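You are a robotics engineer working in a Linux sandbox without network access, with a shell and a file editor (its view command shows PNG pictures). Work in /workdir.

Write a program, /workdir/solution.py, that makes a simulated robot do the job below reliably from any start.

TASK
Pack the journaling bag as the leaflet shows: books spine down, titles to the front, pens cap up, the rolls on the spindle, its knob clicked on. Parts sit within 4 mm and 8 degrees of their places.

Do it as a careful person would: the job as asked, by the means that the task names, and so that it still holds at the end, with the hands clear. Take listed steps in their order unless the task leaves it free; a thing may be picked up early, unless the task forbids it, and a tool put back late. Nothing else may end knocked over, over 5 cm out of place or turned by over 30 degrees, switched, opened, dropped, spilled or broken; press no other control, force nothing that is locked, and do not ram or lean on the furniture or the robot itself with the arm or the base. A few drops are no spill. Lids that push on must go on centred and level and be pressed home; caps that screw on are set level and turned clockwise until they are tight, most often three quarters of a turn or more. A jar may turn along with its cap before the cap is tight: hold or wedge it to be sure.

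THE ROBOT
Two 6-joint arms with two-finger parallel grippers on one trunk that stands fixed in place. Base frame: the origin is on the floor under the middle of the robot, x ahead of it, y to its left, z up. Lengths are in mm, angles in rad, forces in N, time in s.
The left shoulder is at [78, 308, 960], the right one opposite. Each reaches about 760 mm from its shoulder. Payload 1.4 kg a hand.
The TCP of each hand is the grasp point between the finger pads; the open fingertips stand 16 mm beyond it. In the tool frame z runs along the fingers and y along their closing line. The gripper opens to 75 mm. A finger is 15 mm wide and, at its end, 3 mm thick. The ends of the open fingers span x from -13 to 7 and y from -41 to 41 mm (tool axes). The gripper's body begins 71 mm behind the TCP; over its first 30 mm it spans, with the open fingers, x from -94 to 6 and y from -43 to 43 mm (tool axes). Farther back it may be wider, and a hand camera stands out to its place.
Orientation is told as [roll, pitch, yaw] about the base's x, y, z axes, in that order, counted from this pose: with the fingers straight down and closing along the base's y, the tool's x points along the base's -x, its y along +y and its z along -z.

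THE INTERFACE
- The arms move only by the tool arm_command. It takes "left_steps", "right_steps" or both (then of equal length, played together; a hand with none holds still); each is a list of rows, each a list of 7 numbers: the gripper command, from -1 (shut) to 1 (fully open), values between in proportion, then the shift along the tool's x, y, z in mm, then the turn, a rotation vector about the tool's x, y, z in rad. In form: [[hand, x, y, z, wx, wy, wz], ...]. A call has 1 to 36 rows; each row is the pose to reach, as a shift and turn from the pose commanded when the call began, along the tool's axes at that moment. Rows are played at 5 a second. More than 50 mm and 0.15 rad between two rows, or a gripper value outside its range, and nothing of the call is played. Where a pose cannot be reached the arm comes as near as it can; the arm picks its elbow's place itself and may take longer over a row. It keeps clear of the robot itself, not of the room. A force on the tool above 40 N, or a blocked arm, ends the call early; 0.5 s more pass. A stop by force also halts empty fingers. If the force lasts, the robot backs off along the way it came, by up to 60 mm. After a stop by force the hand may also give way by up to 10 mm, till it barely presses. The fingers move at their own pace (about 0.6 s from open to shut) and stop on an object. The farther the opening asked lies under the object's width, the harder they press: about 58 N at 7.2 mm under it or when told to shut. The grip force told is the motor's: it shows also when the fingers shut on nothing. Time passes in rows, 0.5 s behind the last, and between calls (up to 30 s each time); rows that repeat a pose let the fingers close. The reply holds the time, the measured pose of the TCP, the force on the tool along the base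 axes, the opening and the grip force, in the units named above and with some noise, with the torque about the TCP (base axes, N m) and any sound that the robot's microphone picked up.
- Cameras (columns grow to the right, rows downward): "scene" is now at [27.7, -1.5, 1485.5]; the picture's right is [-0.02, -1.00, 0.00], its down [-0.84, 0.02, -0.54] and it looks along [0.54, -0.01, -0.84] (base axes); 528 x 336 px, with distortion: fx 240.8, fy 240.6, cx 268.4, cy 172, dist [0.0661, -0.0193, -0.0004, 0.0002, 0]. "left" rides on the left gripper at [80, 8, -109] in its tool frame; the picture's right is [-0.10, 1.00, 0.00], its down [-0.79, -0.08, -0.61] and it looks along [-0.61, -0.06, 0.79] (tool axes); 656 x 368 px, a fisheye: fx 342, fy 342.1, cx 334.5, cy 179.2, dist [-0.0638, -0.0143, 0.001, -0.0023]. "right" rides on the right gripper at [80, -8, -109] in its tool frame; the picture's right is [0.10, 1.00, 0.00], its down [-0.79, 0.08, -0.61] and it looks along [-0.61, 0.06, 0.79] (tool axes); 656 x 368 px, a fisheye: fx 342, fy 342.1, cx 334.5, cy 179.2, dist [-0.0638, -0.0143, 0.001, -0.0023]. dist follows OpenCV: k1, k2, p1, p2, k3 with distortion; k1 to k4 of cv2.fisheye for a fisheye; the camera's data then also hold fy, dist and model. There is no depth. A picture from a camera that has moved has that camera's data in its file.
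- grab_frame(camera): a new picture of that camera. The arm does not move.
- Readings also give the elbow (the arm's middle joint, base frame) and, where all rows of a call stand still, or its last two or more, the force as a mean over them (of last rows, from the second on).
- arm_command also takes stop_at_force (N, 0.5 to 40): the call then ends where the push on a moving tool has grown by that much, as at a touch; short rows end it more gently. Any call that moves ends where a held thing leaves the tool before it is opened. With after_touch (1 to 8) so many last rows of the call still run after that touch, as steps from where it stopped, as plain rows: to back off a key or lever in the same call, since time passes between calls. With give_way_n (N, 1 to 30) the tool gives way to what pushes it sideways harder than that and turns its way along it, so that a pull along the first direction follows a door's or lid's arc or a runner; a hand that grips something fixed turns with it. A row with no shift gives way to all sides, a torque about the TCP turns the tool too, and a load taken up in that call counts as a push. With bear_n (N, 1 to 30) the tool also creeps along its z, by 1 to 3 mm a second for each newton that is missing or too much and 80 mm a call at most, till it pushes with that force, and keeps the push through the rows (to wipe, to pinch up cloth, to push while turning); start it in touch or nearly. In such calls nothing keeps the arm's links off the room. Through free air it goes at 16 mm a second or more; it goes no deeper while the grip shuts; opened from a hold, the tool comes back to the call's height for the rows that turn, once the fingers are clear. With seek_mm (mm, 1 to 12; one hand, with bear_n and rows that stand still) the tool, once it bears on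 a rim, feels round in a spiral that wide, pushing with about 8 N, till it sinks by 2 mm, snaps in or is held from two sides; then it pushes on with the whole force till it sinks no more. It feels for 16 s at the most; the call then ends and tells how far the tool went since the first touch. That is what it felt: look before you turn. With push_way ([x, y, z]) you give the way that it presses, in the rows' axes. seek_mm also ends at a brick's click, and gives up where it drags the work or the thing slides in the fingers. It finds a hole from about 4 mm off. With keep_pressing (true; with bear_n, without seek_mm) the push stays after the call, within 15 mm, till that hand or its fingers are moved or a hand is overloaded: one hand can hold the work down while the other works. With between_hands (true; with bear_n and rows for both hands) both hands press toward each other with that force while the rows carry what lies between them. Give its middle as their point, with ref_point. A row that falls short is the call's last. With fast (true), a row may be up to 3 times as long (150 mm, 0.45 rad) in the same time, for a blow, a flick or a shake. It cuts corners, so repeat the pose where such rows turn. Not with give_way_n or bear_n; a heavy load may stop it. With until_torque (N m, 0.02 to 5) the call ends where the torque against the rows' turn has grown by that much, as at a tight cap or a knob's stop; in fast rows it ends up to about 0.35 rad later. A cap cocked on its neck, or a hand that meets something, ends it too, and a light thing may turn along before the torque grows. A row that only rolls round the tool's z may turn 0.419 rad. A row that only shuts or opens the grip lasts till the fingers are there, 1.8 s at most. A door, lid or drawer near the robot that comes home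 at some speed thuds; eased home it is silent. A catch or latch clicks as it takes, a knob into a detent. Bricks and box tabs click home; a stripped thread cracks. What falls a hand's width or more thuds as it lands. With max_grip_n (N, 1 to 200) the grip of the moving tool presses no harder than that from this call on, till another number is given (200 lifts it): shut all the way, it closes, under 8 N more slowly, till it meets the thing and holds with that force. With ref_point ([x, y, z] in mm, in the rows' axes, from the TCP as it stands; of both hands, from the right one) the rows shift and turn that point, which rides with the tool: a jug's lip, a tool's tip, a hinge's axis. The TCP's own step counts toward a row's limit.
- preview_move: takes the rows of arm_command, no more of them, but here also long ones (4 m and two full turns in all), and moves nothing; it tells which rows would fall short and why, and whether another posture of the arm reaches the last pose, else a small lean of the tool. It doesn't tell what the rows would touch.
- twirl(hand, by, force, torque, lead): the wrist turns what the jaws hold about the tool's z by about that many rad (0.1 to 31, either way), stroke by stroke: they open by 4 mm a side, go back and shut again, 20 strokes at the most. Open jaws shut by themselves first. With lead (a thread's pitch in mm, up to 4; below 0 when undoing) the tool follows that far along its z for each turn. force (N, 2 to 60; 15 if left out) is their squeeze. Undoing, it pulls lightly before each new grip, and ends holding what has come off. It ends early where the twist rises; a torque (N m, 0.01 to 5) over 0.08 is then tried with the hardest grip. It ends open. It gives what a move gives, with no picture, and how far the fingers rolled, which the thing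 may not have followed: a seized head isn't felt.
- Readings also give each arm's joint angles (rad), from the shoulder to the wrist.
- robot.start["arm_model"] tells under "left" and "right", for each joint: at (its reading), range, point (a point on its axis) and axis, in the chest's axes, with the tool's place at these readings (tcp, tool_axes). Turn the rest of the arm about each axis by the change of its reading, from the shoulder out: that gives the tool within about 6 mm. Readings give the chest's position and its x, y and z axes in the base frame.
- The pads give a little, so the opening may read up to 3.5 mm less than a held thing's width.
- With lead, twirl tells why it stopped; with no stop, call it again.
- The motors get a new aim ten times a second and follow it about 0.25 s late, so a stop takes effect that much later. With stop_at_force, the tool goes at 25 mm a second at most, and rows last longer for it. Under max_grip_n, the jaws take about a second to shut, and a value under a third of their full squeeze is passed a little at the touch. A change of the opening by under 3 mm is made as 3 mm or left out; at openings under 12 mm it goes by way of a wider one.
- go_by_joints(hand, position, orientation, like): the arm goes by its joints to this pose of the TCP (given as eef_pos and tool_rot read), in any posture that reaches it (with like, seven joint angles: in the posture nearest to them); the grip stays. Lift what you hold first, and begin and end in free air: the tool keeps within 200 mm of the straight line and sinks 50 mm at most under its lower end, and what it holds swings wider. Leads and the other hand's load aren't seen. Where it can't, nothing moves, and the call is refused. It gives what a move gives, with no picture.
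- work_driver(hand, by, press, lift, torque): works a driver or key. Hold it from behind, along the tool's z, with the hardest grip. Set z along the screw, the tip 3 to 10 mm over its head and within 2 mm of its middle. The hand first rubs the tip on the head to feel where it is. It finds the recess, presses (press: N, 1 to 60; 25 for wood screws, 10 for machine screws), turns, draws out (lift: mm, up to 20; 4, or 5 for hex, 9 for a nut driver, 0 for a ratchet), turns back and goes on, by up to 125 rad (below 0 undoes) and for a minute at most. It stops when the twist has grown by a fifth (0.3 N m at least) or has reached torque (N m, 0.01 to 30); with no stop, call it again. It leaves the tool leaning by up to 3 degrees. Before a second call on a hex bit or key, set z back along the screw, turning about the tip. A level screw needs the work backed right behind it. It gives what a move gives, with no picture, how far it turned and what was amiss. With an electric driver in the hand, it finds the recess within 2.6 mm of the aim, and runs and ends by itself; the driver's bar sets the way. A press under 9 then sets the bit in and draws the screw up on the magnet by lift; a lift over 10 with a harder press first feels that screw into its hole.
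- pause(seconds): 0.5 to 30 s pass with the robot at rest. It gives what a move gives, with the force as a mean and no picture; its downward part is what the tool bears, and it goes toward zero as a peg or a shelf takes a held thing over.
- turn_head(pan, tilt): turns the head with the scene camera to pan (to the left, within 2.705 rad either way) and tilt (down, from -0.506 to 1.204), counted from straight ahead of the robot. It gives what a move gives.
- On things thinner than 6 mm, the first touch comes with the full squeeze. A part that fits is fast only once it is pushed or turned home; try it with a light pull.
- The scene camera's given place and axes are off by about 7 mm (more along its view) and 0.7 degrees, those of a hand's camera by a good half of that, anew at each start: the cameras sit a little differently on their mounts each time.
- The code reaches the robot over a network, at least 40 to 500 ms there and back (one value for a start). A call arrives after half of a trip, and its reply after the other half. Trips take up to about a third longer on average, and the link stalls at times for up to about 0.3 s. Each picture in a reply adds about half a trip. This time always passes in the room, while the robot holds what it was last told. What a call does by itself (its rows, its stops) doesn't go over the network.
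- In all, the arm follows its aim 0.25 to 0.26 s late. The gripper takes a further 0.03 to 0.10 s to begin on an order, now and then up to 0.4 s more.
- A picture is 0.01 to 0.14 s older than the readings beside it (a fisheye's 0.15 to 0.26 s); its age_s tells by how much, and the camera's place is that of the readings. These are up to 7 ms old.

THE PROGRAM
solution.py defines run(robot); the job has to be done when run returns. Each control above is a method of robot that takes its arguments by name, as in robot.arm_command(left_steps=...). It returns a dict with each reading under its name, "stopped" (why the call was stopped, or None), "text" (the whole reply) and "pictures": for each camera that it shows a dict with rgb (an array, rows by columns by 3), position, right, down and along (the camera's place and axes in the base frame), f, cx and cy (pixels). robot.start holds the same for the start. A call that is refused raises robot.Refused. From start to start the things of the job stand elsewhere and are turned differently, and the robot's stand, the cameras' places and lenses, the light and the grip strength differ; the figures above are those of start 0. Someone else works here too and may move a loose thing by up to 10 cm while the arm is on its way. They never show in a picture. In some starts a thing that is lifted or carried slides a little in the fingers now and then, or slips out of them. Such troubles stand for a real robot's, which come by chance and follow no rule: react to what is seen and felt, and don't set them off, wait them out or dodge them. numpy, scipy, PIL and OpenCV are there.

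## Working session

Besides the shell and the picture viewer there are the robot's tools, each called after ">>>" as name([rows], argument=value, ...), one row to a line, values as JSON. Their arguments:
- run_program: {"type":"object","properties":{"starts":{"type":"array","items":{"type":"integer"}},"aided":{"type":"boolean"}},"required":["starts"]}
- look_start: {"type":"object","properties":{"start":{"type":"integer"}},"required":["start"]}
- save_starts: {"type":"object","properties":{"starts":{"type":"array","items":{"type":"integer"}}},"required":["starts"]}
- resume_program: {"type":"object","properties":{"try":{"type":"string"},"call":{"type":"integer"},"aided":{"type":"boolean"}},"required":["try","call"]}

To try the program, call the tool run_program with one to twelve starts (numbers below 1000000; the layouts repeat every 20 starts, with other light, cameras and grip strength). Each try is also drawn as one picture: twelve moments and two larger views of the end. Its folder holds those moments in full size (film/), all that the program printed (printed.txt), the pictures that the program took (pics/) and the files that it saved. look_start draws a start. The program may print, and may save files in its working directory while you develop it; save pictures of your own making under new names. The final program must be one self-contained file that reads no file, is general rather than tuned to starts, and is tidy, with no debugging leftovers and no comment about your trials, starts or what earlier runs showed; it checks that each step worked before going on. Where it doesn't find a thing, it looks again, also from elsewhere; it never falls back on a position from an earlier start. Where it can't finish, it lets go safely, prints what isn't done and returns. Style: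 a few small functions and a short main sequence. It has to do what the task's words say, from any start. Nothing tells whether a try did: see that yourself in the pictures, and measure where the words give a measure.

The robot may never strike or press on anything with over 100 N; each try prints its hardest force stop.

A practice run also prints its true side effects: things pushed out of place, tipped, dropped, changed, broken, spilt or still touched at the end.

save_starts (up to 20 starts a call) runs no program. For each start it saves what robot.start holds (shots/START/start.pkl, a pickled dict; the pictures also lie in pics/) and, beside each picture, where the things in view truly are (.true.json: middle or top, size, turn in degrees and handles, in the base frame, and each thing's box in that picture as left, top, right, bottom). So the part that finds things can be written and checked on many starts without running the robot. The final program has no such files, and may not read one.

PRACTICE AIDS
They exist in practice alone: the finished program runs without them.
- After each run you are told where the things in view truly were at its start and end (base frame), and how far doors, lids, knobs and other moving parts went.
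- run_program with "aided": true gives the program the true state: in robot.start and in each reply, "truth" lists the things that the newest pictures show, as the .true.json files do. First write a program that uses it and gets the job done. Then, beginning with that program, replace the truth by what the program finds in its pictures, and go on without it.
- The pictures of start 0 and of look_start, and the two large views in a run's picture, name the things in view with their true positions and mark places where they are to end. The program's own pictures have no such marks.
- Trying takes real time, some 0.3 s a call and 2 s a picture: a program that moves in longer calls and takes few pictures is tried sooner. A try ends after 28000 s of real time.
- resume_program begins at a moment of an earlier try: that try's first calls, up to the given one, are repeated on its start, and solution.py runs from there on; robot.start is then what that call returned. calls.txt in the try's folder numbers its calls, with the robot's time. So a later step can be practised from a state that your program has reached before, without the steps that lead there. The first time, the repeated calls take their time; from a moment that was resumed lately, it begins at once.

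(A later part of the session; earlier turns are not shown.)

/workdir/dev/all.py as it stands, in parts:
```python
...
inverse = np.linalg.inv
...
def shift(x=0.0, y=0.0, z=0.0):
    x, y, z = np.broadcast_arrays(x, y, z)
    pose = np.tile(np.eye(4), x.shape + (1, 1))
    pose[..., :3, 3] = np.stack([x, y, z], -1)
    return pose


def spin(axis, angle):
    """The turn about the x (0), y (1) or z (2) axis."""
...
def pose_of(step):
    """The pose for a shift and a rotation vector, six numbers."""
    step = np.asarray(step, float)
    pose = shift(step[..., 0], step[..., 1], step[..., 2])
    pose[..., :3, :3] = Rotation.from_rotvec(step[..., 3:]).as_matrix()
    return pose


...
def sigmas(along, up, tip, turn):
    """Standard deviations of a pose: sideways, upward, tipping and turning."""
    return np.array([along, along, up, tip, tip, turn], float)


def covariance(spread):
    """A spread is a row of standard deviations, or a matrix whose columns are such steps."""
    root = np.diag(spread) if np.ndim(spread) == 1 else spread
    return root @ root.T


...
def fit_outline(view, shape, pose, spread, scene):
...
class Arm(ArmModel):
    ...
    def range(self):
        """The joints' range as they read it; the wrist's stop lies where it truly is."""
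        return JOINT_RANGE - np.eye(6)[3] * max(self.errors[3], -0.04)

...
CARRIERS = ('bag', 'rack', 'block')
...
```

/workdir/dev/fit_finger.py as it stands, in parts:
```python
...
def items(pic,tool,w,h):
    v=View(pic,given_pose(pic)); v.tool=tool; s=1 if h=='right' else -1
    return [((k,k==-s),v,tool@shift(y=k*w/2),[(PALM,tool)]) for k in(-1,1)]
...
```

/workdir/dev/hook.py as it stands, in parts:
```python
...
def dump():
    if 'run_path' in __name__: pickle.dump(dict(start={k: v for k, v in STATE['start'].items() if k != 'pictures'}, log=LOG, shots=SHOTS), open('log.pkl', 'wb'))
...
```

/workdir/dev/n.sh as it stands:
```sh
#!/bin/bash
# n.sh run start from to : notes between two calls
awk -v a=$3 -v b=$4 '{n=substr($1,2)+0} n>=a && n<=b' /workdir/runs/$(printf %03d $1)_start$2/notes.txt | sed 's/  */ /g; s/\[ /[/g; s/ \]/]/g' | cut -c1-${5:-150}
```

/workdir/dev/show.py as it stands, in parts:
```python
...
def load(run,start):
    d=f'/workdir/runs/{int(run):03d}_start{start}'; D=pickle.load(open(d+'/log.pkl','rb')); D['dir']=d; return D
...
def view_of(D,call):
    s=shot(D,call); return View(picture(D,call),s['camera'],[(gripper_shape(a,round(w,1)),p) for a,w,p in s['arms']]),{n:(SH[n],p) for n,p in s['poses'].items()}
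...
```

```bash
cd /workdir; cut -c1-170 runs/016_start37/notes.txt | sed -n 1,170p
```

```text
[7]   look l bag:0.64/2577/48.0 block:0.51/308/2.5
[9]   look l bag:0.61/3306/4.1 rack:0.54/296/1.3 block:0.53/871/2.1
[12]   look l rack:0.37>0.45/542/0.6
[15]   look l bag:0.69/2709/2.3 block:0.48/250/0.9
[18]   look l 
[21]   look l bag:0.63/2886/2.0 rack:0.41/599/2.3 block:0.30>0.40/66/3.2
[24]   look l rack:0.50/420/3.0
[27]   look l bag:0.73/935/1.9 rack:0.47/630/1.8
[29]   look l bag:0.65/3268/3.4 rack:0.54/241/0.8
[33]   look r bag:0.62/3014/10.2 rack:0.51/81/0.7 block:0.49/709/3.3
[36]   look r bag:0.62/3227/9.4 rack:0.43/429/0.8 block:0.49/538/1.4
[38]   look r bag:0.58/967/7.4 block:0.50/798/0.8
[40]   look r bag:0.65/3210/1.3 rack:0.49/344/1.3 block:0.45/620/0.8
[42]   look r block:0.49/634/1.7
[44]   look r bag:0.65/2954/1.5 block:0.49/578/0.9
[47]   look r block:0.42/199/7.0
[50]   look r bag:0.65/1523/3.5 block:0.43/766/1.3
[50]   appraise 15 40 0.26 [337.2 234.9]
[54]   look l bag:0.69/1587/2.6 rack:0.52/678/0.8 block:0.52/214/0.4
[56]   look l bag:0.71/1914/0.6 rack:0.43/516/1.0
[56]   appraise 15 33 0.44 [ 369.2 -348.9]
[59]   look r bag:0.64/87/1.2 block:0.49/824/1.9
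[59]   appraise 1 33 0.47 [ 368.8 -349.7]
[59]   appraise 15 33 0.61 [ 462.8 -239. ]
[59]   appraise 15 33 0.31 [311.3 313.2]
[59]   appraise 15 33 0.28 [ 241.9 -322.2]
[59]   appraise 15 33 0.25 [327.3 213.7]
[59]   appraise 15 22 0.65 [424.8 465.7]
[59]   appraise 15 22 0.35 [352.4 491.2]
[59]   appraise 15 22 0.48 [248.1 375.9]
[59]   appraise 15 22 0.34 [349.4 492.1]
[59]   appraise 15 22 0.54 [352.2 491.2]
[59]   appraise 15 21 0.43 [289.5 482.1]
[59]   appraise 15 21 0.30 [ 464.4 -235.2]
[62]   look l rack:0.38/101/0.6 teal r:0.74/455/3.2 black :0.66/522/1.8
[62]   appraise 1 21 0.35 [290.6 479.8]
[65]   look r block:0.42/178/2.9 peg st:0.53/307/0.9 ink pa:0.45/165/2.9
[68]   look r 
[68] found teal roll [425.6 467.3] -4.0
[68] found cream roll [248.1 375.9] -2.0
[68] found black roll [352.  489.5] -18.0
[68] MISSING knob [0. 0.] 0.0
[68] MISSING correction roller [0. 0.] 0.0
[68] found peg stamp [ 462.4 -240. ] 11.0
[68] found ink pad [ 370.3 -348.3] 86.0
[68] ===== ticket album
[68] PLAN ticket album left 0.9 w10 [ 0.  0. 74.] [-0.  0. -1.] bag [-45.   -0.8]
[71]   look l bag:0.75/402/2.6 rack:0.35/679/1.4 ticket:0.48/809/4.4
[73]   look l rack:0.38/577/0.5 ticket:0.53/875/3.1
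[76]   look l bag:0.55/260/0.6 rack:0.40/632/0.3 ticket:0.48/761/2.6
[76] taken 9.3 [-1.3 -0.1  2.9  0.1  0.5  0.1]
[76] insertion cost 0.0 gap 0
[78]   look l bag:0.61/2735/0.6 ticket:0.50/809/2.0
[79]    move [-3.  0.  9.  1.] [-1. -1.] [1.3 8. ] xyz [-0.2  2.9  8.9] deg [ 8.  -0.9  0.3] F [ 0.4 -0.8 -1.1]
[80]   look l bag:0.64/2825/0.8 ticket:0.51/817/0.4
[81]    move [-3.  0. -7.  1.] [-1. -1.] [1.3 8. ] xyz [2.  3.6 0.4] deg [ 8.6 -1.  -0.2] F [ 0.2 -1.3  3.9]
[82]    move [  4.1   0.  -11.    0. ] [-1. -1.] [1.3 8. ] xyz [ -2.   -1.6 -11.2] deg [ 0.3 -0.1 -0.2] F [-1.6  2.2 -2. ]
[83]    move [  0.   0. -14.   0.] [-1. -1.] [1.3 8. ] xyz [ -0.9   0.3 -13.3] deg [-0.2  0.4 -0.2] F [-2.6  1.7 -0.6]
[83] ENTER ticket album True
[84]    slide -45 [  1.1   0.2 -39.6] [ 0.4 -0.1  4.6]
[84] SINK ticket album True xyz [ -0.5   1.2 -39.6] deg [ 0.1  0.2 -0.2] F [ 0.4 -0.1  4.6]
[87]   look l bag:0.65/3048/0.8 ticket:0.56/796/4.5
[87] PLAN ticket album left 0.7 w10 [ 0. -0. 74.] [-0.  0. -1.] bag [-45.   -0.8]
[89]   look l bag:0.69/2789/0.3 ticket:0.54/798/0.6
[91]   look l bag:0.66/3013/1.2 ticket:0.52/819/0.6
[94]   look l bag:0.65/2779/1.2 ticket:0.49/734/2.3
[94] taken 9.3 [ 2.1 -0.1 -3.4 -0.1 -0.3 -0.2]
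[94] insertion cost 0.0 gap 0
[96]   look l bag:0.60/2628/0.6 ticket:0.49>0.53/805/2.8
[97]    move [-3.  0.  9.  1.] [-1. -1.] [1.3 8. ] xyz [0.2 3.4 9.7] deg [ 7.6 -0.9  0.2] F [ 1.8 -1.2 -0.1]
[98]   look l bag:0.66/2665/0.7 ticket:0.51/819/2.4
[99]    move [-3.  0. -7.  1.] [-1. -1.] [1.3 8. ] xyz [ 0.7  1.2 -6. ] deg [ 8.3 -1.2  0.1] F [ 0.4 -0.8  0.6]
[100]    move [  4.8   0.  -11.    0. ] [-1. -1.] [1.3 8. ] xyz [ -1.1  -2.  -10.4] deg [ 0.7 -0.1 -0.3] F [-2.   1.3 -1.1]
[101]    move [  0.   0. -14.   0.] [-1. -1.] [1.3 8. ] xyz [  0.    0.5 -13.7] deg [ 0.4 -0.1 -0. ] F [-2.5  1.8 -2.2]
[101] ENTER ticket album True
[102]    slide -45 [ -0.4   0.7 -38.7] [ 0.4 -1.5  3.6]
[102] SINK ticket album True xyz [ -0.5   0.1 -38.7] deg [ 0.5 -0.1  0. ] F [ 0.4 -1.5  3.6]
[105]   look l bag:0.65/3015/0.4 ticket:0.50/793/5.6
[105] PLAN ticket album left 0.7 w10 [-0. -0. 74.] [-0.  0. -1.] bag [-45.   -0.8]
[107]   look l bag:0.66/2848/1.0 ticket:0.54/784/1.3
[109]   look l bag:0.62/3126/1.0 ticket:0.47>0.51/847/4.4
[112]   look l bag:0.67/2882/1.2 ticket:0.47>0.56/747/4.2
[112] taken 9.0 [ 1.5 -0.1 -6.  -0.3 -1.3 -0.3]
[112] insertion cost 0.0 gap 0
[114]   look l bag:0.62/2718/0.9 ticket:0.56/761/1.5
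[115]    move [-3.  0.  9.  1.] [ 1. -1.] [1.3 8. ] xyz [-2.6  3.2 12.7] deg [7.8 1.2 0.3] F [ 1.6 -1.9 -0.3]
[116]   look l bag:0.65/2599/0.8 ticket:0.57/747/0.8
[117]    move [-3.  0. -7.  1.] [ 1. -1.] [1.3 8. ] xyz [-3.3 -0.4 -6.9] deg [ 8.1  1.5 -0. ] F [-0.1  0.6 -0.1]
[118]    move [  4.6   0.  -11.    0. ] [ 1. -1.] [1.3 8. ] xyz [ 1.6 -2.2 -9.4] deg [ 0.7  0.5 -0.2] F [-0.7  2.  -1.5]
[119]    move [  0.   0. -14.   0.] [ 1. -1.] [1.3 8. ] xyz [  0.8   1.2 -11.2] deg [ 0.4  0.  -0.1] F [0.5 0.  0. ]
[119] ENTER ticket album True
[120]    slide -45 [  0.1  -0.  -37.5] [-0.1 -2.   4.7]
[120] SINK ticket album True xyz [  0.1   0.6 -37.5] deg [ 0.4 -0.1  0. ] F [-0.1 -2.   4.7]
[123]   look l bag:0.65/2922/0.3 ticket:0.55/777/3.5
[123] PLAN ticket album left 0.7 w10 [-0.  0. 74.] [ 0.  0. -1.] bag [-45.   -0.8]
[125]   look l bag:0.68/2791/1.0 ticket:0.56/808/0.7
[127]   look l bag:0.65/3033/0.7 ticket:0.49/924/3.3
[130]   look l bag:0.67/2787/1.2 ticket:0.56/690/2.8
[130] taken 9.3 [-0.  -0.1 -3.7 -0.1  0.5 -0.1]
[130] insertion cost 0.0 gap 0
[132]   look l bag:0.61/2704/0.6 ticket:0.55/736/1.6 peg st:0.43>0.48/67/0.8
[133]    move [-3.  0.  9.  1.] [ 1. -1.] [1.3 8. ] xyz [-5.1  3.1  9.6] deg [7.9 1.3 0.3] F [ 0.5 -2.3 -0.2]
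[134]   look l bag:0.67/2788/0.4 ticket:0.54/740/2.2
[135]    move [-3.  0. -7.  1.] [ 1. -1.] [1.3 8. ] xyz [-1.5  3.   0.4] deg [8.1 1.1 0.2] F [1.  0.2 6.8]
[136]    move [  3.8   0.  -11.    0. ] [ 1. -1.] [1.3 8. ] xyz [  1.4  -2.  -10.6] deg [ 0.5  0.8 -0.2] F [-2.3  2.5 -0.9]
[137]    move [  0.   0. -14.   0.] [ 1. -1.] [1.3 8. ] xyz [  0.9   1.1 -12.2] deg [ 0.2 -0.2 -0.1] F [-0.1 -0.7  0.3]
[137] ENTER ticket album True
[138]    slide -45 [  0.9  -0.6 -38.3] [ 0.7 -2.2  4.9]
[138] SINK ticket album True xyz [  0.5   1.2 -38.2] deg [ 0.1  0.  -0. ] F [ 0.7 -2.2  4.9]
[141]   look l bag:0.65/2984/0.5 ticket:0.56/793/3.3
[141] PACKED ticket album [-0.6  1.   3.2] [-0.2  0.8]
[141] ===== pocket diary
[141] PLAN pocket diary left 3.2 w12 [-0.  0. 91.] [ 0. -0. -1.] bag [-45.   16.7]
[143]   look l bag:0.69/418/0.8 rack:0.52/794/0.1 pocket:0.38/801/3.0
[145]   look l rack:0.56/885/0.7 pocket:0.43/952/2.3
[148]   look l bag:0.48>0.60/171/1.3 rack:0.64/841/0.6 pocket:0.43/805/1.9
[148] taken 11.6 [-3.   0.2  2.4 -0.1  2.   0.2]
[148] insertion cost 2.1 gap 16
[150]   look l bag:0.68/1935/0.8 block:0.43/74/1.0 pocket:0.48/843/1.5
[151]    move [-0.  0.  9.  1.] [ 1. -1.] [0. 0.] xyz [ 1.3 -0.5  6.8] deg [-0.1 -0.2 -0.2] F [ 0.9 -0.3  0.3]
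[152]   look l bag:0.60/2567/0.7 pocket:0.45/845/0.4
[153]    move [-0.  0. -7.  1.] [ 1. -1.] [0. 0.] xyz [-1.8 -0.4 -7.8] deg [ 0.   0.4 -0.2] F [ 1.1 -1.6 -1. ]
[154]   look l bag:0.61/2620/1.6 pocket:0.47/842/0.5
[155]    move [  0.   0. -14.   0.] [0.9 0.7] [0. 0.] xyz [ -1.   -1.4 -15.1] deg [-0.1  0.3 -0.3] F [ 0.2 -0.5 -1. ]
[155] ENTER pocket diary True
[156]    slide -24 [ -1.    0.8 -23.1] [-0.6 -1.   0.4]
[156] SINK pocket diary True xyz [ -1.   -0.9 -23.1] deg [0.1 0.2 0.2] F [-0.6 -1.   0.4]
[159]   look l bag:0.64/2387/1.1 pocket:0.38/814/2.7
[159] PACKED pocket diary [-0.3 -0.5  1.2] [-0.9 -1.3]
[159] ===== sketchbook
[159] PLAN sketchbook left 3.4 w14 [ -1.    0.  103.9] [ 0.1 -0.  -1. ] bag [-45.  36.]
[161]   look l bag:0.60/860/0.7 rack:0.65/874/0.9 block:0.38/99/2.7 sketch:0.32/921/2.7
[163]   look l bag:0.56/459/1.4 rack:0.56/1231/0.6 sketch:0.38/917/1.3
[166]   look l bag:0.52/638/0.5 rack:0.66/1098/0.5 block:0.47/85/2.4 sketch:0.43/816/1.1
[166] taken 13.6 [-1.4  0.   1.2 -0.1  1.3 -0.1]
[166] insertion cost 1.6 gap 16
[168]   look l bag:0.62/1587/0.6 block:0.50/149/0.2 sketch:0.42/819/1.0
[169]    move [-0.  0.  9.  1.] [1. 1.] [0. 0.] xyz [-0.5 -1.5  8. ] deg [-0.2 -0.2 -0.3] F [ 1.2 -1.  -0.9]
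[170]   look l bag:0.61/2106/0.7 block:0.50/69/0.2 sketch:0.39/819/0.2
[171]    move [-0.  0. -7.  1.] [1. 1.] [0. 0.] xyz [-0.6  0.6 -2.3] deg [ 0.   0.1 -0.1] F [ 0.7  0.6 -0.1]
[172]   look l bag:0.59/2050/0.7 sketch:0.39/811/0.3
[173]    move [  3.9   0.  -11.    0. ] [ 0.7 -0.9] [0. 0.] xyz [ 0.1 -0.4 -7.7] deg [ 0.9  0.1 -0.1] F [-2.   1.9 -2.4]
[174]    move [  0.   0. -14.   0.] [ 0.7 -0.9] [0. 0.] xyz [ 0.8  0.  -9.8] deg [ 0.3  0.1 -0.2] F [-2.1  1.1 -1.1]
[174] ENTER sketchbook True
[175]    slide -24 [  0.1   0.9 -22.5] [ 0.1 -0.6  0. ]
[175] SINK sketchbook True xyz [ -1.1   0.3 -22.5] deg [ 0.2  0.1 -0.1] F [ 0.1 -0.6  0. ]
[178]   look l bag:0.58/2124/0.5 block:0.32/151/1.7 sketch:0.33/912/2.0
[178] PACKED sketchbook [-0.5  0.3  0.6] [-0.3 -1.5]
[178] ===== travel journal
[178] PLAN travel journal left 2.9 w16 [ -2.1   0.  113.7] [ 0.3 -0.  -1. ] bag [-45.   57.3]
[180]   look l bag:0.58/896/0.7 rack:0.60/1134/0.2 block:0.42/112/3.3 travel:0.55/634/1.4
[182]   look l bag:0.50/615/1.1 rack:0.60/1360/0.8 block:0.46/76/4.1 travel:0.41/849/0.7
[185]   look l bag:0.58/852/0.7 rack:0.64/1115/0.5 block:0.41/112/1.8 travel:0.48/892/0.7
[185] taken 15.7 [ 0.5  0.1 -0.2 -0.1  0.  -0.1]
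[185] insertion cost 1.7 gap 16
[187]   look l bag:0.67/1107/0.3 block:0.56/254/0.2 travel:0.44/927/0.5
[188]    move [-0.  0.  9.  1.] [-1. -1.] [0. 0.] xyz [0.9 1.1 3.7] deg [-0.1  0.1 -0.2] F [ 2.8 -1.3 -1.2]
[189]   look l bag:0.61/1543/1.2 block:0.54/85/0.1 travel:0.42/989/1.2
[190]    move [-0.  0. -7.  1.] [-1. -1.] [0. 0.] xyz [-1.2 -0.7 -7.9] deg [-0.   0.2  0.2] F [ 3.1 -1.9 -1.3]
[191]   look l bag:0.60/1588/0.6 block:0.50/65/2.1 travel:0.40/992/1.0
[192]    move [  0.   0. -14.   0.] [1.2 0.4] [0. 0.] xyz [ -1.1  -1.9 -14.1] deg [-0.1  0.2  0.1] F [-1.6  0.4 -2.8]
[192] ENTER travel journal True
[193]    slide -24 [ -0.7   0.8 -19.2] [ 1.1 -0.4 -2.2]
[194]    slide -36 [ -1.8   1.4 -36.8] [-0.7  0.5 -2.5]
[194] SINK travel journal True xyz [ -1.5  -2.  -36.8] deg [-0.   0.2  0.2] F [-0.7  0.5 -2.5]
[197]   look l bag:0.57/1731/0.6 block:0.42/170/0.4 travel:0.51/860/1.2
[197] PACKED travel journal [-1.1  0.3 -0.1] [ 0.2 -0.7]
[197] ===== teal roll
[197] PLAN teal roll left 1.5 w41 [-2.   0.5 18.7] [ 0.2 -0.1 -1. ] bag [85. 32.]
[199]   look l bag:0.51/173/1.0 rack:0.58/1304/1.0 teal r:0.75/690/1.6
```

```bash
cd /workdir; grep -h -E "found|MISSING" runs/016_*/notes.txt | awk '{print $2,$3,$4}' | sed 's/\[.*//' | sort | uniq -c; python - <<'E'
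import json,glob
for s in range(20):
    seen={}
    for f in glob.glob(f'shots/{s}/pics/*.true.json'):
        d=json.load(open(f))
        if s==0 and 'scene' in f: print(json.dumps(d)[:900])
        for t in (d if isinstance(d,list) else d.get('things',[])):
            seen[t['name']]=t
    print(s, {n[:10]:[round(v) for v in (t.get('middle') or t.get('top'))] for n,t in seen.items() if any(k in n for k in ('roller','stamp','ink','bag'))})
E
```

```text
      1 MISSING correction roller
      1 MISSING ink pad
      5 MISSING knob 
      2 MISSING ticket album
      8 found black roll
      5 found correction roller
      6 found cream roll
      5 found ink pad
      1 found knob 
      6 found peg stamp
      6 found teal roll
{"time_s": 0.0, "things": [{"name": "journaling bag", "centre": [530.0, -145.0, 805.0], "size": [270.0, 150.0, 111.0], "yaw": -90.0, "tilt": 0, "foot_top_z": [750.0, 861.0], "box": [263, 131, 346, 180]}, {"name": "ticket album", "centre": [462.0, 110.0, 796.0], "size": [125.0, 10.0, 80.0], "yaw": -95.0, "tilt": 0, "foot_top_z": [756.0, 836.0], "box": [208, 164, 248, 178]}, {"name": "pocket diary", "centre": [499.0, 106.0, 802.0], "size": [140.0, 12.0, 92.0], "yaw": -95.0, "tilt": 0, "foot_top_z": [756.0, 848.0], "box": [207, 153, 251, 170]}, {"name": "sketchbook", "centre": [537.0, 103.0, 808.0], "size": [148.0, 14.0, 105.0], "yaw": -95.0, "tilt": 0, "foot_top_z": [756.0, 861.0], "box": [207, 140, 253, 161]}, {"name": "travel journal", "centre": [575.0, 100.0, 816.0], "size": [160.0, 16.0, 120.0], "yaw": -95.0, "tilt": 0, "foot_top_z": [756.0, 876.0], "box": [206, 128, 255, 153]}, {"nameTraceback (most recent call last):
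  File "<stdin>", line 9, in <module>
TypeError: 'NoneType' object is not iterable
```

```bash
cd /workdir; grep -H MISSING runs/016_*/notes.txt | cut -c1-90; python - <<'E'
import json,glob
for s in range(20):
    seen={}
    for f in glob.glob(f'shots/{s}/pics/*.true.json'):
        d=json.load(open(f))
        for t in d.get('things',[]):
            seen[t['name']]=t
    print(s, {n[:10]:[round(v) for v in t['centre']]+[round(t['yaw'])] for n,t in seen.items() if any(k in n for k in ('roller','stamp','ink','bag','ticket','ruler'))})
E
```

```text
runs/016_start33/notes.txt:[60] MISSING knob [0. 0.] 0.0
runs/016_start37/notes.txt:[68] MISSING knob [0. 0.] 0.0
runs/016_start37/notes.txt:[68] MISSING correction roller [0. 0.] 0.0
runs/016_start38/notes.txt:[61] MISSING knob [0. 0.] 0.0
runs/016_start40/notes.txt:[55] MISSING knob [0. 0.] 0.0
runs/016_start40/notes.txt:[107] MISSING ticket album [ 526.1 -107.8] -91.0
runs/016_start40/notes.txt:[135] MISSING ticket album [ 526.1 -107.8] -91.0
runs/016_start43/notes.txt:[51] MISSING knob [0. 0.] 0.0
runs/016_start43/notes.txt:[51] MISSING ink pad [0. 0.] 0.0
0 {'journaling': [530, -145, 805, -90], 'ticket alb': [462, 110, 796, -95], 'short rule': [515, -330, 831, -92], 'correction': [397, -137, 786, 100], 'peg stamp': [615, -437, 780, 148], 'small ink ': [502, -504, 777, 123]}
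1 {'journaling': [524, -32, 805, -91], 'ticket alb': [464, 230, 796, -91], 'short rule': [495, -231, 831, -87], 'correction': [517, -381, 786, 46], 'peg stamp': [379, -130, 780, -25], 'small ink ': [459, -404, 777, 174]}
2 {'journaling': [396, -40, 805, -95], 'ticket alb': [330, 213, 796, -83], 'short rule': [421, -243, 831, -94], 'correction': [342, -409, 786, 4], 'peg stamp': [529, -19, 780, 14], 'small ink ': [282, -366, 777, 61]}
3 {'journaling': [380, 5, 805, -90], 'ticket alb': [365, 276, 796, -99], 'short rule': [403, -181, 831, -86], 'correction': [231, -92, 786, 128], 'peg stamp': [486, -40, 780, 25], 'small ink ': [400, -360, 777, -98]}
4 {'journaling': [504, -7, 805, -76], 'ticket alb': [384, 269, 796, -96], 'short rule': [481, -214, 831, -80], 'correction': [340, -195, 786, -56], 'peg stamp': [334, -112, 780, 51], 'small ink ': [325, -250, 777, 80]}
5 {'journaling': [384, -46, 805, -90], 'ticket alb': [270, 216, 796, -85], 'short rule': [376, -243, 831, -90], 'correction': [279, -183, 786, -117], 'peg stamp': [256, -391, 780, -157], 'small ink ': [505, -248, 777, 136]}
6 {'journaling': [434, -43, 805, -89], 'ticket alb': [334, 214, 796, -87], 'short rule': [411, -230, 831, -87], 'correction': [310, -157, 786, 5], 'peg stamp': [529, -209, 780, 113], 'small ink ': [351, -407, 777, 168]}
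7 {'journaling': [476, -162, 805, -90], 'ticket alb': [476, 109, 796, -90], 'short rule': [526, -343, 831, -90], 'correction': [664, -257, 786, 177], 'peg stamp': [610, -344, 780, -19], 'small ink ': [384, -489, 777, -132]}
8 {'journaling': [473, -152, 805, -85], 'ticket alb': [322, 126, 796, -99], 'short rule': [426, -343, 831, -90], 'correction': [518, -350, 786, 40], 'peg stamp': [274, -250, 780, 133], 'small ink ': [284, -514, 777, 160]}
9 {'journaling': [406, 57, 805, -92], 'ticket alb': [326, 303, 796, -87], 'short rule': [415, -130, 831, -93], 'correction': [552, 51, 786, 146], 'peg stamp': [529, -111, 780, -10], 'small ink ': [557, -68, 777, 84]}
10 {'journaling': [480, -145, 805, -90], 'ticket alb': [370, 101, 796, -90], 'short rule': [499, -326, 831, -89], 'correction': [590, -212, 786, -180], 'peg stamp': [344, -322, 780, 114], 'small ink ': [382, -512, 777, -172]}
11 {'journaling': [425, -35, 805, -86], 'ticket alb': [335, 212, 796, -84], 'short rule': [444, -255, 831, -88], 'correction': [287, -340, 786, -20], 'peg stamp': [302, -418, 780, 165], 'small ink ': [296, -183, 777, 89]}
12 {'journaling': [359, 15, 805, -92], 'ticket alb': [263, 265, 796, -93], 'short rule': [376, -193, 831, -90], 'correction': [246, -234, 786, -71], 'peg stamp': [226, -122, 780, -67], 'small ink ': [466, -194, 777, -169]}
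13 {'journaling': [465, -49, 805, -97], 'ticket alb': [353, 205, 796, -88], 'short rule': [454, -270, 831, -87], 'correction': [291, -153, 786, -30], 'peg stamp': [295, -6, 780, -155], 'small ink ': [293, -314, 777, 65]}
14 {'journaling': [488, -46, 805, -85], 'ticket alb': [402, 209, 796, -91], 'short rule': [488, -236, 831, -88], 'correction': [607, -88, 786, -34], 'peg stamp': [436, -397, 780, 52], 'small ink ': [567, -249, 777, 65]}
15 {'journaling': [490, 37, 805, -167], 'ticket alb': [456, 285, 796, -95], 'short rule': [493, -171, 831, -93], 'correction': [411, -310, 786, 179], 'peg stamp': [524, -95, 780, -63], 'small ink ': [354, -226, 777, 160]}
16 {'journaling': [356, -4, 805, -90], 'ticket alb': [356, 248, 796, -86], 'short rule': [377, -193, 831, -90], 'correction': [515, 3, 786, 12], 'peg stamp': [457, -178, 780, -176], 'small ink ': [248, -359, 777, 35]}
17 {'journaling': [397, 5, 805, -98], 'ticket alb': [352, 256, 796, -74], 'short rule': [351, -185, 831, -90], 'correction': [401, -337, 786, -59], 'peg stamp': [464, -244, 780, 99], 'small ink ': [369, -351, 777, 87]}
18 {'journaling': [488, -56, 805, -90], 'ticket alb': [427, 219, 796, -100], 'short rule': [494, -243, 831, -90], 'correction': [375, -41, 786, 66], 'peg stamp': [389, -413, 780, -150], 'small ink ': [332, -276, 777, -72]}
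19 {'journaling': [431, -7, 805, -102], 'ticket alb': [323, 270, 796, -95], 'short rule': [365, -201, 831, -91], 'correction': [239, 13, 786, 52], 'peg stamp': [459, -309, 780, -178], 'small ink ': [468, -196, 777, 34]}
```

```bash
cd /workdir; grep -H -E "STOPPED|TEXT|MISHAP|PACKED|FAILED" runs/016_*/notes.txt | sed 's/runs.016_start//; s/.notes.txt//' | cut -c1-150; grep -l "left the" runs/*/calls.txt runs/*/printed.txt 2>/dev/null
```

```text
33:[79] PACKED ticket album [-0.4  0.1  0.7] [-0.7 -0.8]
33:[89] MISHAP the pocket diary is not where it was
36:[139] PACKED ticket album [-0.1  0.6  2.3] [-0.5  0.8]
36:[157] PACKED pocket diary [ 0.1 -0.1  0.8] [-0.6  0.5]
36:[176] PACKED sketchbook [-0.3  0.1  0.9] [-0.   0.1]
36:[194] PACKED travel journal [-0.6  0.1  0.4] [-0.2 -0.7]
36:[212] PACKED teal roll [-1.6  0.2  0.4] [-0.4  0.1]
36:[221] MISHAP the cream roll is not where it was
36:[224] MISHAP the cream roll is not where it was
36:[227] MISHAP the cream roll is not where it was
36:[230] MISHAP the cream roll is not where it was
36:[231] FAILED cream roll [-84.7 -31.9 -52.3] [ -22.1 -164. ]
36:[232] TEXT heard: thud
36:[259] PACKED black roll [-1.5  0.1  0. ] [ 0. -0.]
36:[266] MISHAP the knob is not where it was
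37:[141] PACKED ticket album [-0.6  1.   3.2] [-0.2  0.8]
37:[159] PACKED pocket diary [-0.3 -0.5  1.2] [-0.9 -1.3]
37:[178] PACKED sketchbook [-0.5  0.3  0.6] [-0.3 -1.5]
37:[197] PACKED travel journal [-1.1  0.3 -0.1] [ 0.2 -0.7]
37:[215] PACKED teal roll [ 0.6 -1.   0.2] [0.1 0.2]
37:[235] PACKED cream roll [-0.4  0.6  2.2] [ 0.2 -0.7]
37:[253] PACKED black roll [0.1 0.5 1.1] [0.1 0.4]
38:[80] PACKED ticket album [-0.6  0.   2.6] [-1.1  1.4]
38:[100] PACKED pocket diary [-0.6  0.2  0.4] [-0.7  0.3]
38:[102] MISHAP the sketchbook is not where it was
38:[109] MISHAP the sketchbook is not where it was
38:[116] MISHAP the sketchbook is not where it was
38:[123] MISHAP the sketchbook is not where it was
38:[124] FAILED sketchbook [ 45.7 -15.7  -4.8] [ 0.6 -0.8]
38:[141] MISHAP the left arm is held up
38:[142] PACKED travel journal [ 0.  0. -0.] [-0. -0.]
38:[143] MISHAP the left arm is held up
38:[162] PACKED teal roll [-0.8 -0.6  0.2] [ 0.  -0.3]
38:[181] PACKED cream roll [0.4 0.7 0.2] [ 0.3 -0.1]
38:[185] MISHAP the black roll is not where it was
38:[193] MISHAP the left arm is held up
38:[202] MISHAP the black roll is not where it was
38:[216] MISHAP the black roll is not where it was
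38:[217] FAILED black roll [464.8 447.1 664.9] [-0.  0.]
40:[97] TEXT stopped in row 5 (right hand): the held thing left the tool; the commanded pose is now the measured one
40:[97] STOPPED stopped in row 5 (right hand): the held thing left the tool; the commanded pose is now the measured one
40:[97] MISHAP the right arm was stopped
40:[135] MISHAP the ticket album is not to be seen
40:[136] FAILED ticket album [ 571.1 -107.   789.5] [1.5 0.3]
40:[139] MISHAP the pocket diary is not where it was
40:[144] MISHAP the pocket diary is not where it was
40:[149] MISHAP the pocket diary is not where it was
40:[154] MISHAP the pocket diary is not where it was
40:[155] FAILED pocket diary [ 45.  -35.4  -6.5] [0.2 0.1]
40:[179] PACKED sketchbook [0.2 0.  1.5] [-0.3 -0.4]
40:[195] MISHAP the bag is not where it was
40:[204] MISHAP the bag is not where it was
40:[212] MISHAP the left arm is held up
40:[214] MISHAP the left arm is held up
40:[215] FAILED travel journal [149.3 -58.4  35.8] [  -0.2 -112.2]
40:[229] MISHAP the left arm is held up
40:[231] MISHAP the left arm is held up
40:[233] MISHAP the left arm is held up
40:[235] MISHAP the left arm is held up
40:[236] FAILED teal roll [-84.6 -31.8 -35.6] [ 109.1 -142.5]
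40:[237] TEXT heard: thud
40:[291] MISHAP the right arm is held up
40:[303] FAILED cream roll [ -0.9   0.9 -13.5] [ 0.6 -0.3]
40:[312] MISHAP the left arm is held up
40:[314] MISHAP the left arm is held up
40:[316] MISHAP the left arm is held up
40:[318] MISHAP the left arm is held up
40:[319] FAILED black roll [-84.3 -31.9 -68.4] [127.2 127.3]
43:[143] FAILED ticket album [-0.2  0.7  5.7] [-0.7  0.1]
43:[161] PACKED pocket diary [-0.3  0.3  2.4] [-0.1  0.2]
43:[179] PACKED sketchbook [-0.5  0.4  1.1] [-0.2 -0.6]
43:[215] PACKED travel journal [0.1 0.  1.1] [-0.5 -0. ]
43:[235] PACKED teal roll [0.3 0.9 0.8] [ 0.  -0.3]
43:[254] PACKED cream roll [ 0.3 -0.6  1.3] [ 1.2 -0.2]
43:[272] PACKED black roll [-0.8 -0.3 -0.2] [ 0.2 -0.4]
```

```bash
cd /workdir; dev/n.sh 16 40 55 140; ls runs/016_start40; head -5 runs/016_start40/calls.txt; cat runs/016_start40/printed.txt | tail
```

```text
[55] look r bag:0.64/79/1.3 block:0.50/594/2.1 peg st:0.53/221/1.1 ink pa:0.53/182/0.6
[55] found teal roll [560.6 238.5] 12.0
[55] found cream roll [416.5 231.5] -0.0
[55] found black roll [530.1 363.6] 2.0
[55] MISSING knob [0. 0.] 0.0
[55] found correction roller [398.6 -145.2] 98.0
[55] found peg stamp [608.9 -445.5] 58.0
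[55] found ink pad [495.8 -512.1] 122.0
[55] ===== ticket album
[55] PLAN ticket album right 1.4 w10 [27.4 0. 73.4] [-0.4 0. -0.9] bag [-45. -0.8]
[57] look r rack:0.40/415/3.3 ticket:0.41>0.45/695/5.0 teal r:0.32/82/2.0 cream :0.53/180/3.1
[59] look r rack:0.51/699/1.6 ticket:0.36>0.40/849/3.7
[62] look r rack:0.56/400/0.6 ticket:0.42>0.45/814/5.3 teal r:0.28/62/1.3 cream :0.55/233/0.4
[62] taken 9.1 [1.6 0.1 -0.2 -0.1 2. 0.]
[62] insertion cost 0.0 gap 0
[64] look r bag:0.62/2384/2.8 ticket:0.47/793/3.1 correc:0.54/233/4.7
[65] move [-3. 0. 9. 1.] [1. -1.] [1.3 8.] xyz [1.8 3.3 7.5] deg [7.6 0.9 -0.6] F [2.9 0.5 0.4]
[66] look r bag:0.67/2563/1.2 ticket:0.45/831/0.7 correc:0.52/280/0.4
[67] move [-3. 0. -7. 1.] [1. -1.] [1.3 8.] xyz [-1.3 2.6 -5.1] deg [8.3 1.3 -0.] F [-0.5 -0.7 0.1]
[68] move [2.9 0. -11. 0.] [1. -1.] [1.3 8.] xyz [-0.6 0.4 -8.4] deg [0.9 0.2 0.5] F [-2.7 -0.4 -1.2]
[69] move [0. 0. -14. 0.] [1. -1.] [1.3 8.] xyz [-0.3 1.2 -11.6] deg [0.5 0.1 0.3] F [-3.1 -0.5 -0.2]
[69] ENTER ticket album True
[70] slide -45 [1.3 0.5 -38.4] [1.5 -0.1 2.8]
[70] SINK ticket album True xyz [-1.1 2. -38.1] deg [0.7 0.6 0.2] F [1.5 -0.1 2.8]
[73] look r bag:0.63/2716/0.6 rack:0.41>0.46/70/2.1 ticket:0.45/753/5.7 correc:0.56/228/0.4
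[73] PLAN ticket album right 0.9 w10 [2.1 -0. 73.7] [-0.3 0. -1.] bag [-45. -0.8]
[75] look r bag:0.66/2385/0.9 rack:0.49/121/0.5 ticket:0.46/661/2.5 black :0.54/60/3.6 correc:0.53/217/0.5
[77] look r bag:0.64/3128/1.0 ticket:0.47/856/4.1 correc:0.53/222/0.3
[80] look r bag:0.66/2512/0.4 ticket:0.55/635/1.5 black :0.53/65/0.2 correc:0.54/233/0.1
[80] taken 9.1 [2. 0.2 -0.6 -0.1 0.4 -0.]
[80] insertion cost 0.1 gap 0
[82] look r bag:0.64/2373/3.0 ticket:0.49>0.53/694/2.1 black :0.28>0.35/68/5.0 correc:0.53/220/0.3
[83] move [-3. 0. 9. 1.] [-1. -1.] [1.3 8.] xyz [3. 0.8 7.9] deg [7.8 -1.1 -0.4] F [2.9 2. -0.2]
[84] look r bag:0.65/2476/1.0 ticket:0.52/737/2.1 black :0.44/87/5.6 correc:0.51/275/0.3
[85] move [-3. 0. -7. 1.] [-1. -1.] [1.3 8.] xyz [1.7 4.1 2.7] deg [8.6 -1. -0.1] F [-0.4 -1.1 4.]
[86] move [4.6 0. -11. 0.] [-1. -1.] [1.3 8.] xyz [-2.1 -0.3 -8.2] deg [0.9 -1. 0.] F [-2.8 -1.4 -0.8]
[87] move [0. 0. -14. 0.] [-1. -1.] [1.3 8.] xyz [0.5 0.7 -11.4] deg [0.3 -0.2 0.1] F [-3.4 -0.9 -0.1]
[87] ENTER ticket album True
[88] slide -45 [0.3 0.3 -38.2] [3.2 1.5 6.1]
[88] SINK ticket album True xyz [-0.8 0.1 -38.2] deg [-0. 0.4 0.1] F [3.2 1.5 6.1]
[91] look r bag:0.67/2537/1.4 rack:0.49>0.53/99/0.7 ticket:0.57/676/5.4 black :0.41>0.46/62/3.4 correc:0.51/240/0.2
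[91] PLAN ticket album right 0.9 w10 [2.1 -0. 73.7] [-0.3 0. -1.] bag [-45. -0.8]
[93] look r bag:0.66/2495/0.9 rack:0.47/106/0.3 ticket:0.50>0.54/586/1.4 black :0.47/82/3.0 correc:0.52/238/0.1
[95] look r bag:0.66/3186/0.6 rack:0.37/61/2.1 ticket:0.42>0.53/1017/6.0 correc:0.52/232/0.2
[97] TEXT stopped in row 5 (right hand): the held thing left the tool; the commanded pose is now the measured one
[97] STOPPED stopped in row 5 (right hand): the held thing left the tool; the commanded pose is now the measured one
[97] MISHAP the right arm was stopped
[99] slide 60 [-0.6 -0.4 56.2] [4.4 1.4 1.1]
[101] look r bag:0.56/1253/1.4 rack:0.42/630/1.4 teal r:0.20>0.23/86/5.0 cream :0.53/97/0.2 black :0.47/120/0.8 correc:0.28>0.39/90/1.4
[103] look r bag:0.59/3417/2.1 rack:0.48/303/0.2 block:0.51/183/0.5 teal r:0.24>0.34/107/7.8 correc:0.46/189/1.0
[105] look r bag:0.56/2770/1.6 rack:0.41/209/1.2 block:0.27>0.43/143/2.1 cream :0.44/153/1.8 correc:0.52/194/0.2
[107] look r bag:0.57/1417/1.6 rack:0.47/972/1.5 block:0.53/255/3.4 teal r:0.33>0.37/312/4.3 cream :0.51/318/1.0 black :0.49/79/1.1 correc:0.49/171/0.
[107] MISSING ticket album [526.1 -107.8] -91.0
[109] look r block:0.37/558/2.1 peg st:0.49/120/1.1 ink pa:0.47/185/0.9
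[112] look l rack:0.37/120/0.7 teal r:0.30>0.40/350/3.5 black :0.43/311/2.1
[114] look l bag:0.45/2190/2.6 rack:0.42/448/1.1
[117] look r bag:0.59/1396/1.1 block:0.42/867/0.9
[119] look r bag:0.59/2476/0.9 rack:0.31>0.33/677/0.9 teal r:0.32/137/1.4 black :0.44/185/0.5 correc:0.41>0.46/149/1.5
[123] look l bag:0.46/540/2.5 rack:0.40/666/0.9 teal r:0.40/180/0.6 cream :0.61/273/0.4 black :0.41/271/1.5
[126] look r bag:0.58/1183/2.5 block:0.49/1064/0.9 correc:0.41>0.51/153/3.0 peg st:0.58/237/0.6
[128] look r bag:0.56/3730/0.4 correc:0.54/150/0.3
[130] look r block:0.39/87/1.0 peg st:0.43/125/0.9 ink pa:0.57/140/0.5
[132] look r bag:0.54/3054/1.1 rack:0.53/62/0.2 correc:0.35/184/0.4
[135] look l rack:0.43/587/0.6 teal r:0.42/418/0.5 cream :0.49/228/0.1 black :0.49/372/1.5
[135] MISSING ticket album [526.1 -107.8] -91.0
[135] MISHAP the ticket album is not to be seen
[136] slide 60 [-1.8 0.9 61.1] [0.3 0.6 0.3]
[136] FAILED ticket album [571.1 -107. 789.5] [1.5 0.3]
[136] ===== pocket diary
[136] PLAN pocket diary right 2.3 w12 [32.1 -0. 84.9] [-0.5 0. -0.9] bag [-45. 16.7]
[139] look r rack:0.52/502/1.9 pocket:0.29>0.31/647/2.7 teal r:0.35>0.48/92/4.3 cream :0.58/285/0.2 black :0.42/163/4.4
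[139] MISHAP the pocket diary is not where it was
[140] slide 60 [-0.6 0.4 62.9] [-3.9 -4.2 -1.5]
calls.txt
ck_136.pkl
ck_155.pkl
ck_179.pkl
ck_217.pkl
ck_238.pkl
ck_303.pkl
ck_321.pkl
ck_55.pkl
film
film.png
log.pkl
notes.txt
pics
printed.txt
solution.py
1 4.7 s arm_command
2 9.3 s arm_command
3 10.6 s turn_head
4 10.8 s grab_frame
5 24.4 s arm_command
  File "solution.py", line 1385, in find_again
    self.sweep(self.surroundings(centres, reach), views, most)
    ~~~~~~~~~~^^^^^^^^^^^^^^^^^^^^^^^^^^^^^^^^^^^^^^^^^^^^^^^^
  File "solution.py", line 1311, in sweep
    urge = nearness @ np.maximum(need, 0) / nearness.sum(1).max()
                                            ~~~~~~~~~~~~~~~~~~~^^
    return umr_maximum(a, axis, None, out, keepdims, initial, where)
ValueError: zero-size array to reduction operation maximum which has no identity
end real 1552s cpu 155s rss 376 {'arm_command': 1070, 'turn_head': 6, 'grab_frame': 265}
```

```bash
cd /workdir/dev; export OMP_NUM_THREADS=1 OPENBLAS_NUM_THREADS=1; python - <<'E'
import pickle
D=pickle.load(open('/workdir/runs/016_start40/log.pkl','rb'))
for i in (95,96,97,98,99):
    w,k,r=D['log'][i-1]; print(i,w,{a:(len(b) if isinstance(b,list) else b) for a,b in k.items()}); print('   ',r['text'][:700].replace('\n',' | '))
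print(D['log'][96][1])
E
```

```text
95 grab_frame {'camera': 'right'}
    taken
96 arm_command {'right_steps': 3, 'max_grip_n': 200}
    time_s: 267.1 | left_eef_pos: [178.9, 511.3, 1052.2] | left_tool_rot: [0.061, -0.223, 0.939] | left_force: [0.4, 0.1, 0.4] | left_mean force: [-0.1, 0.31, 0.01] | left_wrist_torque: [-0.01, -0.01, 0.01] | left_gripper_width: 74.9 | left_finger_force: 0.0 | left_joint angles: [-1.016, -0.113, 0.0, 1.628, 1.4, 1.614, -0.075] | left_elbow: [55.0, 290.9, 1222.0] | right_eef_pos: [526.8, -99.9, 847.8] | right_tool_rot: [-0.03, -0.276, 1.511] | right_force: [3.0, 1.5, -0.7] | right_mean force: [2.28, 1.39, -0.06] | right_wrist_torque: [-0.06, 0.0, -0.03] | right_gripper_width: 9.1 | right_finger_force: 58.1 | right_joint angles: [0.403, 0.979, 0.0, 0.888, 1.121, 1.339, -1.086] | right_elbow: [280.0, -206.2, 1107.0] | right joints allo
97 arm_command {'right_steps': 8}
    time_s: 269.2 | left_eef_pos: [179.0, 511.3, 1052.2] | left_tool_rot: [0.059, -0.223, 0.941] | left_force: [-0.9, -0.2, 0.5] | left_wrist_torque: [0.0, 0.02, -0.01] | left_gripper_width: 74.9 | left_finger_force: 0.1 | left_joint angles: [-1.016, -0.113, 0.0, 1.628, 1.4, 1.613, -0.073] | left_elbow: [55.0, 290.9, 1222.0] | right_eef_pos: [526.3, -100.0, 884.0] | right_tool_rot: [-0.033, -0.279, 1.511] | right_force: [0.1, 0.1, 0.1] | right_wrist_torque: [0.02, 0.03, 0.0] | right_gripper_width: 0.0 | right_finger_force: 41.6 | right_joint angles: [0.405, 0.97, 0.0, 0.761, 1.251, 1.339, -1.084] | right_elbow: [278.8, -205.9, 1108.9] | right joints allow a turn about the tool's z of: [0.524, -0.873] | chest position: [-0.1, 0.2, 
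98 arm_command {'right_steps': 3}
    time_s: 270.7 | left_eef_pos: [179.0, 511.3, 1052.2] | left_tool_rot: [0.06, -0.223, 0.939] | left_force: [-0.6, 0.4, 0.7] | left_mean force: [-0.07, 0.03, 0.16] | left_wrist_torque: [-0.01, -0.01, -0.01] | left_gripper_width: 74.9 | left_finger_force: 0.0 | left_joint angles: [-1.016, -0.113, 0.0, 1.628, 1.4, 1.613, -0.073] | left_elbow: [55.0, 290.9, 1222.0] | right_eef_pos: [526.1, -99.7, 883.9] | right_tool_rot: [-0.033, -0.279, 1.511] | right_force: [-0.5, -0.4, 0.3] | right_mean force: [-0.34, -0.2, -0.14] | right_wrist_torque: [-0.01, 0.01, -0.02] | right_gripper_width: 12.0 | right_finger_force: 0.1 | right_joint angles: [0.405, 0.97, 0.0, 0.761, 1.251, 1.339, -1.084] | right_elbow: [278.8, -205.9, 1108.9] | right joints
99 arm_command {'right_steps': 9}
    time_s: 273.2 | left_eef_pos: [179.0, 511.3, 1052.2] | left_tool_rot: [0.06, -0.223, 0.939] | left_force: [0.0, -0.2, 1.2] | left_wrist_torque: [0.01, -0.03, -0.03] | left_gripper_width: 74.9 | left_finger_force: 0.1 | left_joint angles: [-1.016, -0.113, 0.0, 1.628, 1.4, 1.613, -0.073] | left_elbow: [55.0, 290.9, 1222.0] | right_eef_pos: [526.0, -100.1, 940.6] | right_tool_rot: [-0.101, -0.309, 1.531] | right_force: [4.4, 1.4, 1.1] | right_wrist_torque: [0.03, 0.01, -0.03] | right_gripper_width: 12.0 | right_finger_force: 0.2 | right_joint angles: [0.405, 0.899, 0.0, 0.675, 1.339, 1.339, -1.084] | right_elbow: [268.0, -211.0, 1123.9] | right joints allow a turn about the tool's z of: [0.349, -0.873] | chest position: [-0.1, 0.
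{'right_steps': [[-1.0, -2.3702561927869112, -1.234888122429652, -7.348116847072788, 0.004299421881849163, -0.0006610492447138661, -0.0009989715158693728], [-1.0, -4.015452084439119, -1.3407288176996417, -13.366410550004503, 0.00432290523706321, -0.0006529239601643782, -0.001004514712699508], [-1.0, -6.22722044633403, -1.381424355973536, -21.696378374114943, 0.003074086231861512, 4.6839775880505816e-05, -0.0006573757132726438], [-1.0, -7.159568941606636, -0.7577590883074663, -26.461564356185136, -0.004845860662478599, 0.004294568009487889, 0.0014214606211236016], [-1.0, -6.533161787334194, 0.567043322323002, -26.87330280677736, -0.020915754827153046, 0.012891077797478579, 0.005711941292844044], [-1.0, -8.230946328019286, 0.341262721143039, -32.64450401756642, -0.02123840488783995, 0.013064097467834657, 0.005704677241270309], [-1.0, -9.086562003838424, 0.2644431301785062, -35.62403740384093, -0.021219980889756265, 0.01305449114593727, 0.005651459387062601], [-1.0, -9.086562003838424, 0.2644431301785062, -35.62403740384093, -0.021219980889756265, 0.01305449114593727, 0.005651459387062601]]}
```

```bash
cd /workdir/dev; export OMP_NUM_THREADS=1 OPENBLAS_NUM_THREADS=1; cat lib.py | head -30; cat > q1.py <<'E'
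from show import *
import collections
rng=np.random.default_rng(1); res=collections.defaultdict(list)
for st,upto in eval(sys.argv[1]):
    D=load(16,st)
    for s in D['shots'][3:]:
        if s['call']>upto or s['call']%2: continue
        try: v,sc=view_of(D,s['call'])
        except Exception as e: continue
        for n,(q,l,_,_) in s['fits'].items():
            if l<60 or n not in sc: continue
            sh,p=sc[n]; others=[x for k,x in sc.items() if k!=n]
            f=fit_outline(v,sh,p,covariance(sigmas(1.5,1,0.005,0.005)),others)
            fq=None
            if n in CARRIERS or p[2,3]<752:
                a=rng.uniform(0,6.3); d=rng.uniform(18,80); mv=shift(d*np.cos(a),d*np.sin(a))@p@spin(2,rng.normal()*0.1)@inverse(p)
                inside=[k for k in sc if k!=n and n in CARRIERS and k not in CARRIERS and sc[k][1][2,3]>752 and (np.abs((inverse(p)@sc[k][1])[:2,3])<sh.high[:2]).all()]
                oth=[(x[0],mv@x[1] if k in inside else x[1]) for k,x in sc.items() if k!=n]
                g=fit_outline(v,sh,mv@p,covariance(sigmas(5,1,0.005,0 if sh.round else 10/sh.radius**1.1)),oth)
                if g.length>60 and np.linalg.norm((mv@p@pose_of(g.step)-p)[:3,3])>5: fq=(g.quality,g.length)
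            res[n].append((st,s['call'],f.quality,f.length,fq,q))
pickle.dump(dict(res),open(sys.argv[2],'wb'))
E
(python q1.py "[(36,221),(37,260),(33,90)]" /tmp/q1a.pkl & python q1.py "[(38,125),(43,272),(40,97)]" /tmp/q1b.pkl; wait)
cat > q2.py <<'E'
import pickle,numpy as np,collections
np.set_printoptions(precision=2,suppress=True)
res=collections.defaultdict(list)
for f in ('a','b'):
    for n,l in pickle.load(open(f'/tmp/q1{f}.pkl','rb')).items(): res[n]+=l
for n,l in res.items():
    for lo,hi in ((60,200),(200,600),(600,9999)):
        t=[e[2] for e in l if lo<e[3]<=hi]; f=[e[4][0] for e in l if e[4] and lo<e[4][1]<=hi]
        if len(t)>3: print(f'{n:18}{lo:4} n{len(t):4} true',np.percentile(t,[0,5,50]),' false',len(f),np.percentile(f,[50,90,100]) if f else '')
E
python q2.py
```

```text
import glob,pickle,json,time,sys
exec(compile(''.join(open(f).read() for f in sorted(glob.glob('/workdir/src/p[0-9]*.py'))),'/workdir/dev/all.py','exec'))
open('/workdir/dev/all.py','w').write(''.join(open(f).read() for f in sorted(glob.glob('/workdir/src/p[0-9]*.py'))))
np.set_printoptions(suppress=True,linewidth=170,precision=2)
def truth(s):
    T=[]
    for f in glob.glob(f'/workdir/shots/{s}/pics/*.true.json'):
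        L=json.load(open(f))['things']
        if len(L)>len(T): T=L
    return T
def overlay(view,outs,s=2,crop=None,gain=1):
    im=cv2.resize(np.clip(view.picture['rgb'][...,::-1]*float(gain),0,255).astype(np.uint8),None,fx=s,fy=s,interpolation=cv2.INTER_CUBIC)
    k=im.shape[1]/view.size[0]
    for o in outs:
        if len(o.pixels)==0: continue
        d,l=o.match(np.zeros(6),2.)
        for p,a,b in zip(o.pixels,d,l):
            c=(0,255,0) if b>.3 and abs(a)<.7 else (0,255,255) if b>.3 else (0,0,255)
            cv2.circle(im,tuple(((p+.5)*k-.5).round().astype(int)),0 if s<2 else 1,c,-1)
    if crop is not None:
        (x,y),w=crop; im=cv2.getRectSubPix(im,(int(w*s),int(w*s)),(float(x*s),float(y*s)))
    return im[::-1,::-1] if view.fisheye else im
def tile(ims,cols,f='a'):
    ims=list(ims)
    while len(ims)%cols: ims.append(ims[0]*0)
    cv2.imwrite(f'/workdir/v/{f}.png',np.vstack([np.hstack(ims[i:i+cols]) for i in range(0,len(ims),cols)]))
bag                 60 n   9 true [0.25 0.35 0.53]  false 10 [0.27 0.47 0.49]
bag                200 n  19 true [0.22 0.39 0.55]  false 16 [0.23 0.35 0.43]
bag                600 n 121 true [0.41 0.52 0.62]  false 106 [0.17 0.38 0.53]
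rack                60 n   5 true [0.37 0.39 0.56]  false 5 [0.19 0.31 0.32]
rack               200 n  24 true [0.31 0.37 0.48]  false 23 [0.19 0.27 0.31]
rack               600 n  28 true [0.35 0.38 0.55]  false 22 [0.2  0.37 0.46]
block               60 n  19 true [0.33 0.38 0.46]  false 10 [0.21 0.26 0.3 ]
block              200 n  23 true [0.3  0.37 0.48]  false 22 [0.12 0.18 0.22]
block              600 n  19 true [0.39 0.41 0.47]  false 14 [0.13 0.18 0.2 ]
ticket album       600 n  53 true [0.47 0.48 0.53]  false 0 
correction roller   60 n  29 true [0.3  0.45 0.52]  false 25 [0.15 0.24 0.3 ]
correction roller  200 n  36 true [0.45 0.47 0.56]  false 14 [0.08 0.16 0.17]
peg stamp           60 n  34 true [0.42 0.5  0.64]  false 9 [0.16 0.24 0.27]
peg stamp          200 n  16 true [0.39 0.43 0.6 ]  false 10 [0.15 0.18 0.23]
pocket diary       600 n  14 true [0.42 0.45 0.5 ]  false 0 
sketchbook         600 n  16 true [0.34 0.35 0.46]  false 0 
travel journal     600 n  12 true [0.52 0.53 0.57]  false 0 
teal roll          200 n   6 true [0.61 0.62 0.67]  false 4 [0.05 0.06 0.06]
teal roll          600 n  11 true [0.56 0.57 0.64]  false 0 
black roll         200 n  10 true [0.58 0.6  0.67]  false 5 [0.06 0.1  0.12]
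black roll         600 n   5 true [0.58 0.58 0.59]  false 3 [0.04 0.05 0.06]
ink pad             60 n  12 true [0.44 0.46 0.52]  false 7 [0.25 0.44 0.47]
cream roll         200 n   9 true [0.49 0.51 0.59]  false 5 [0.1  0.14 0.15]
```

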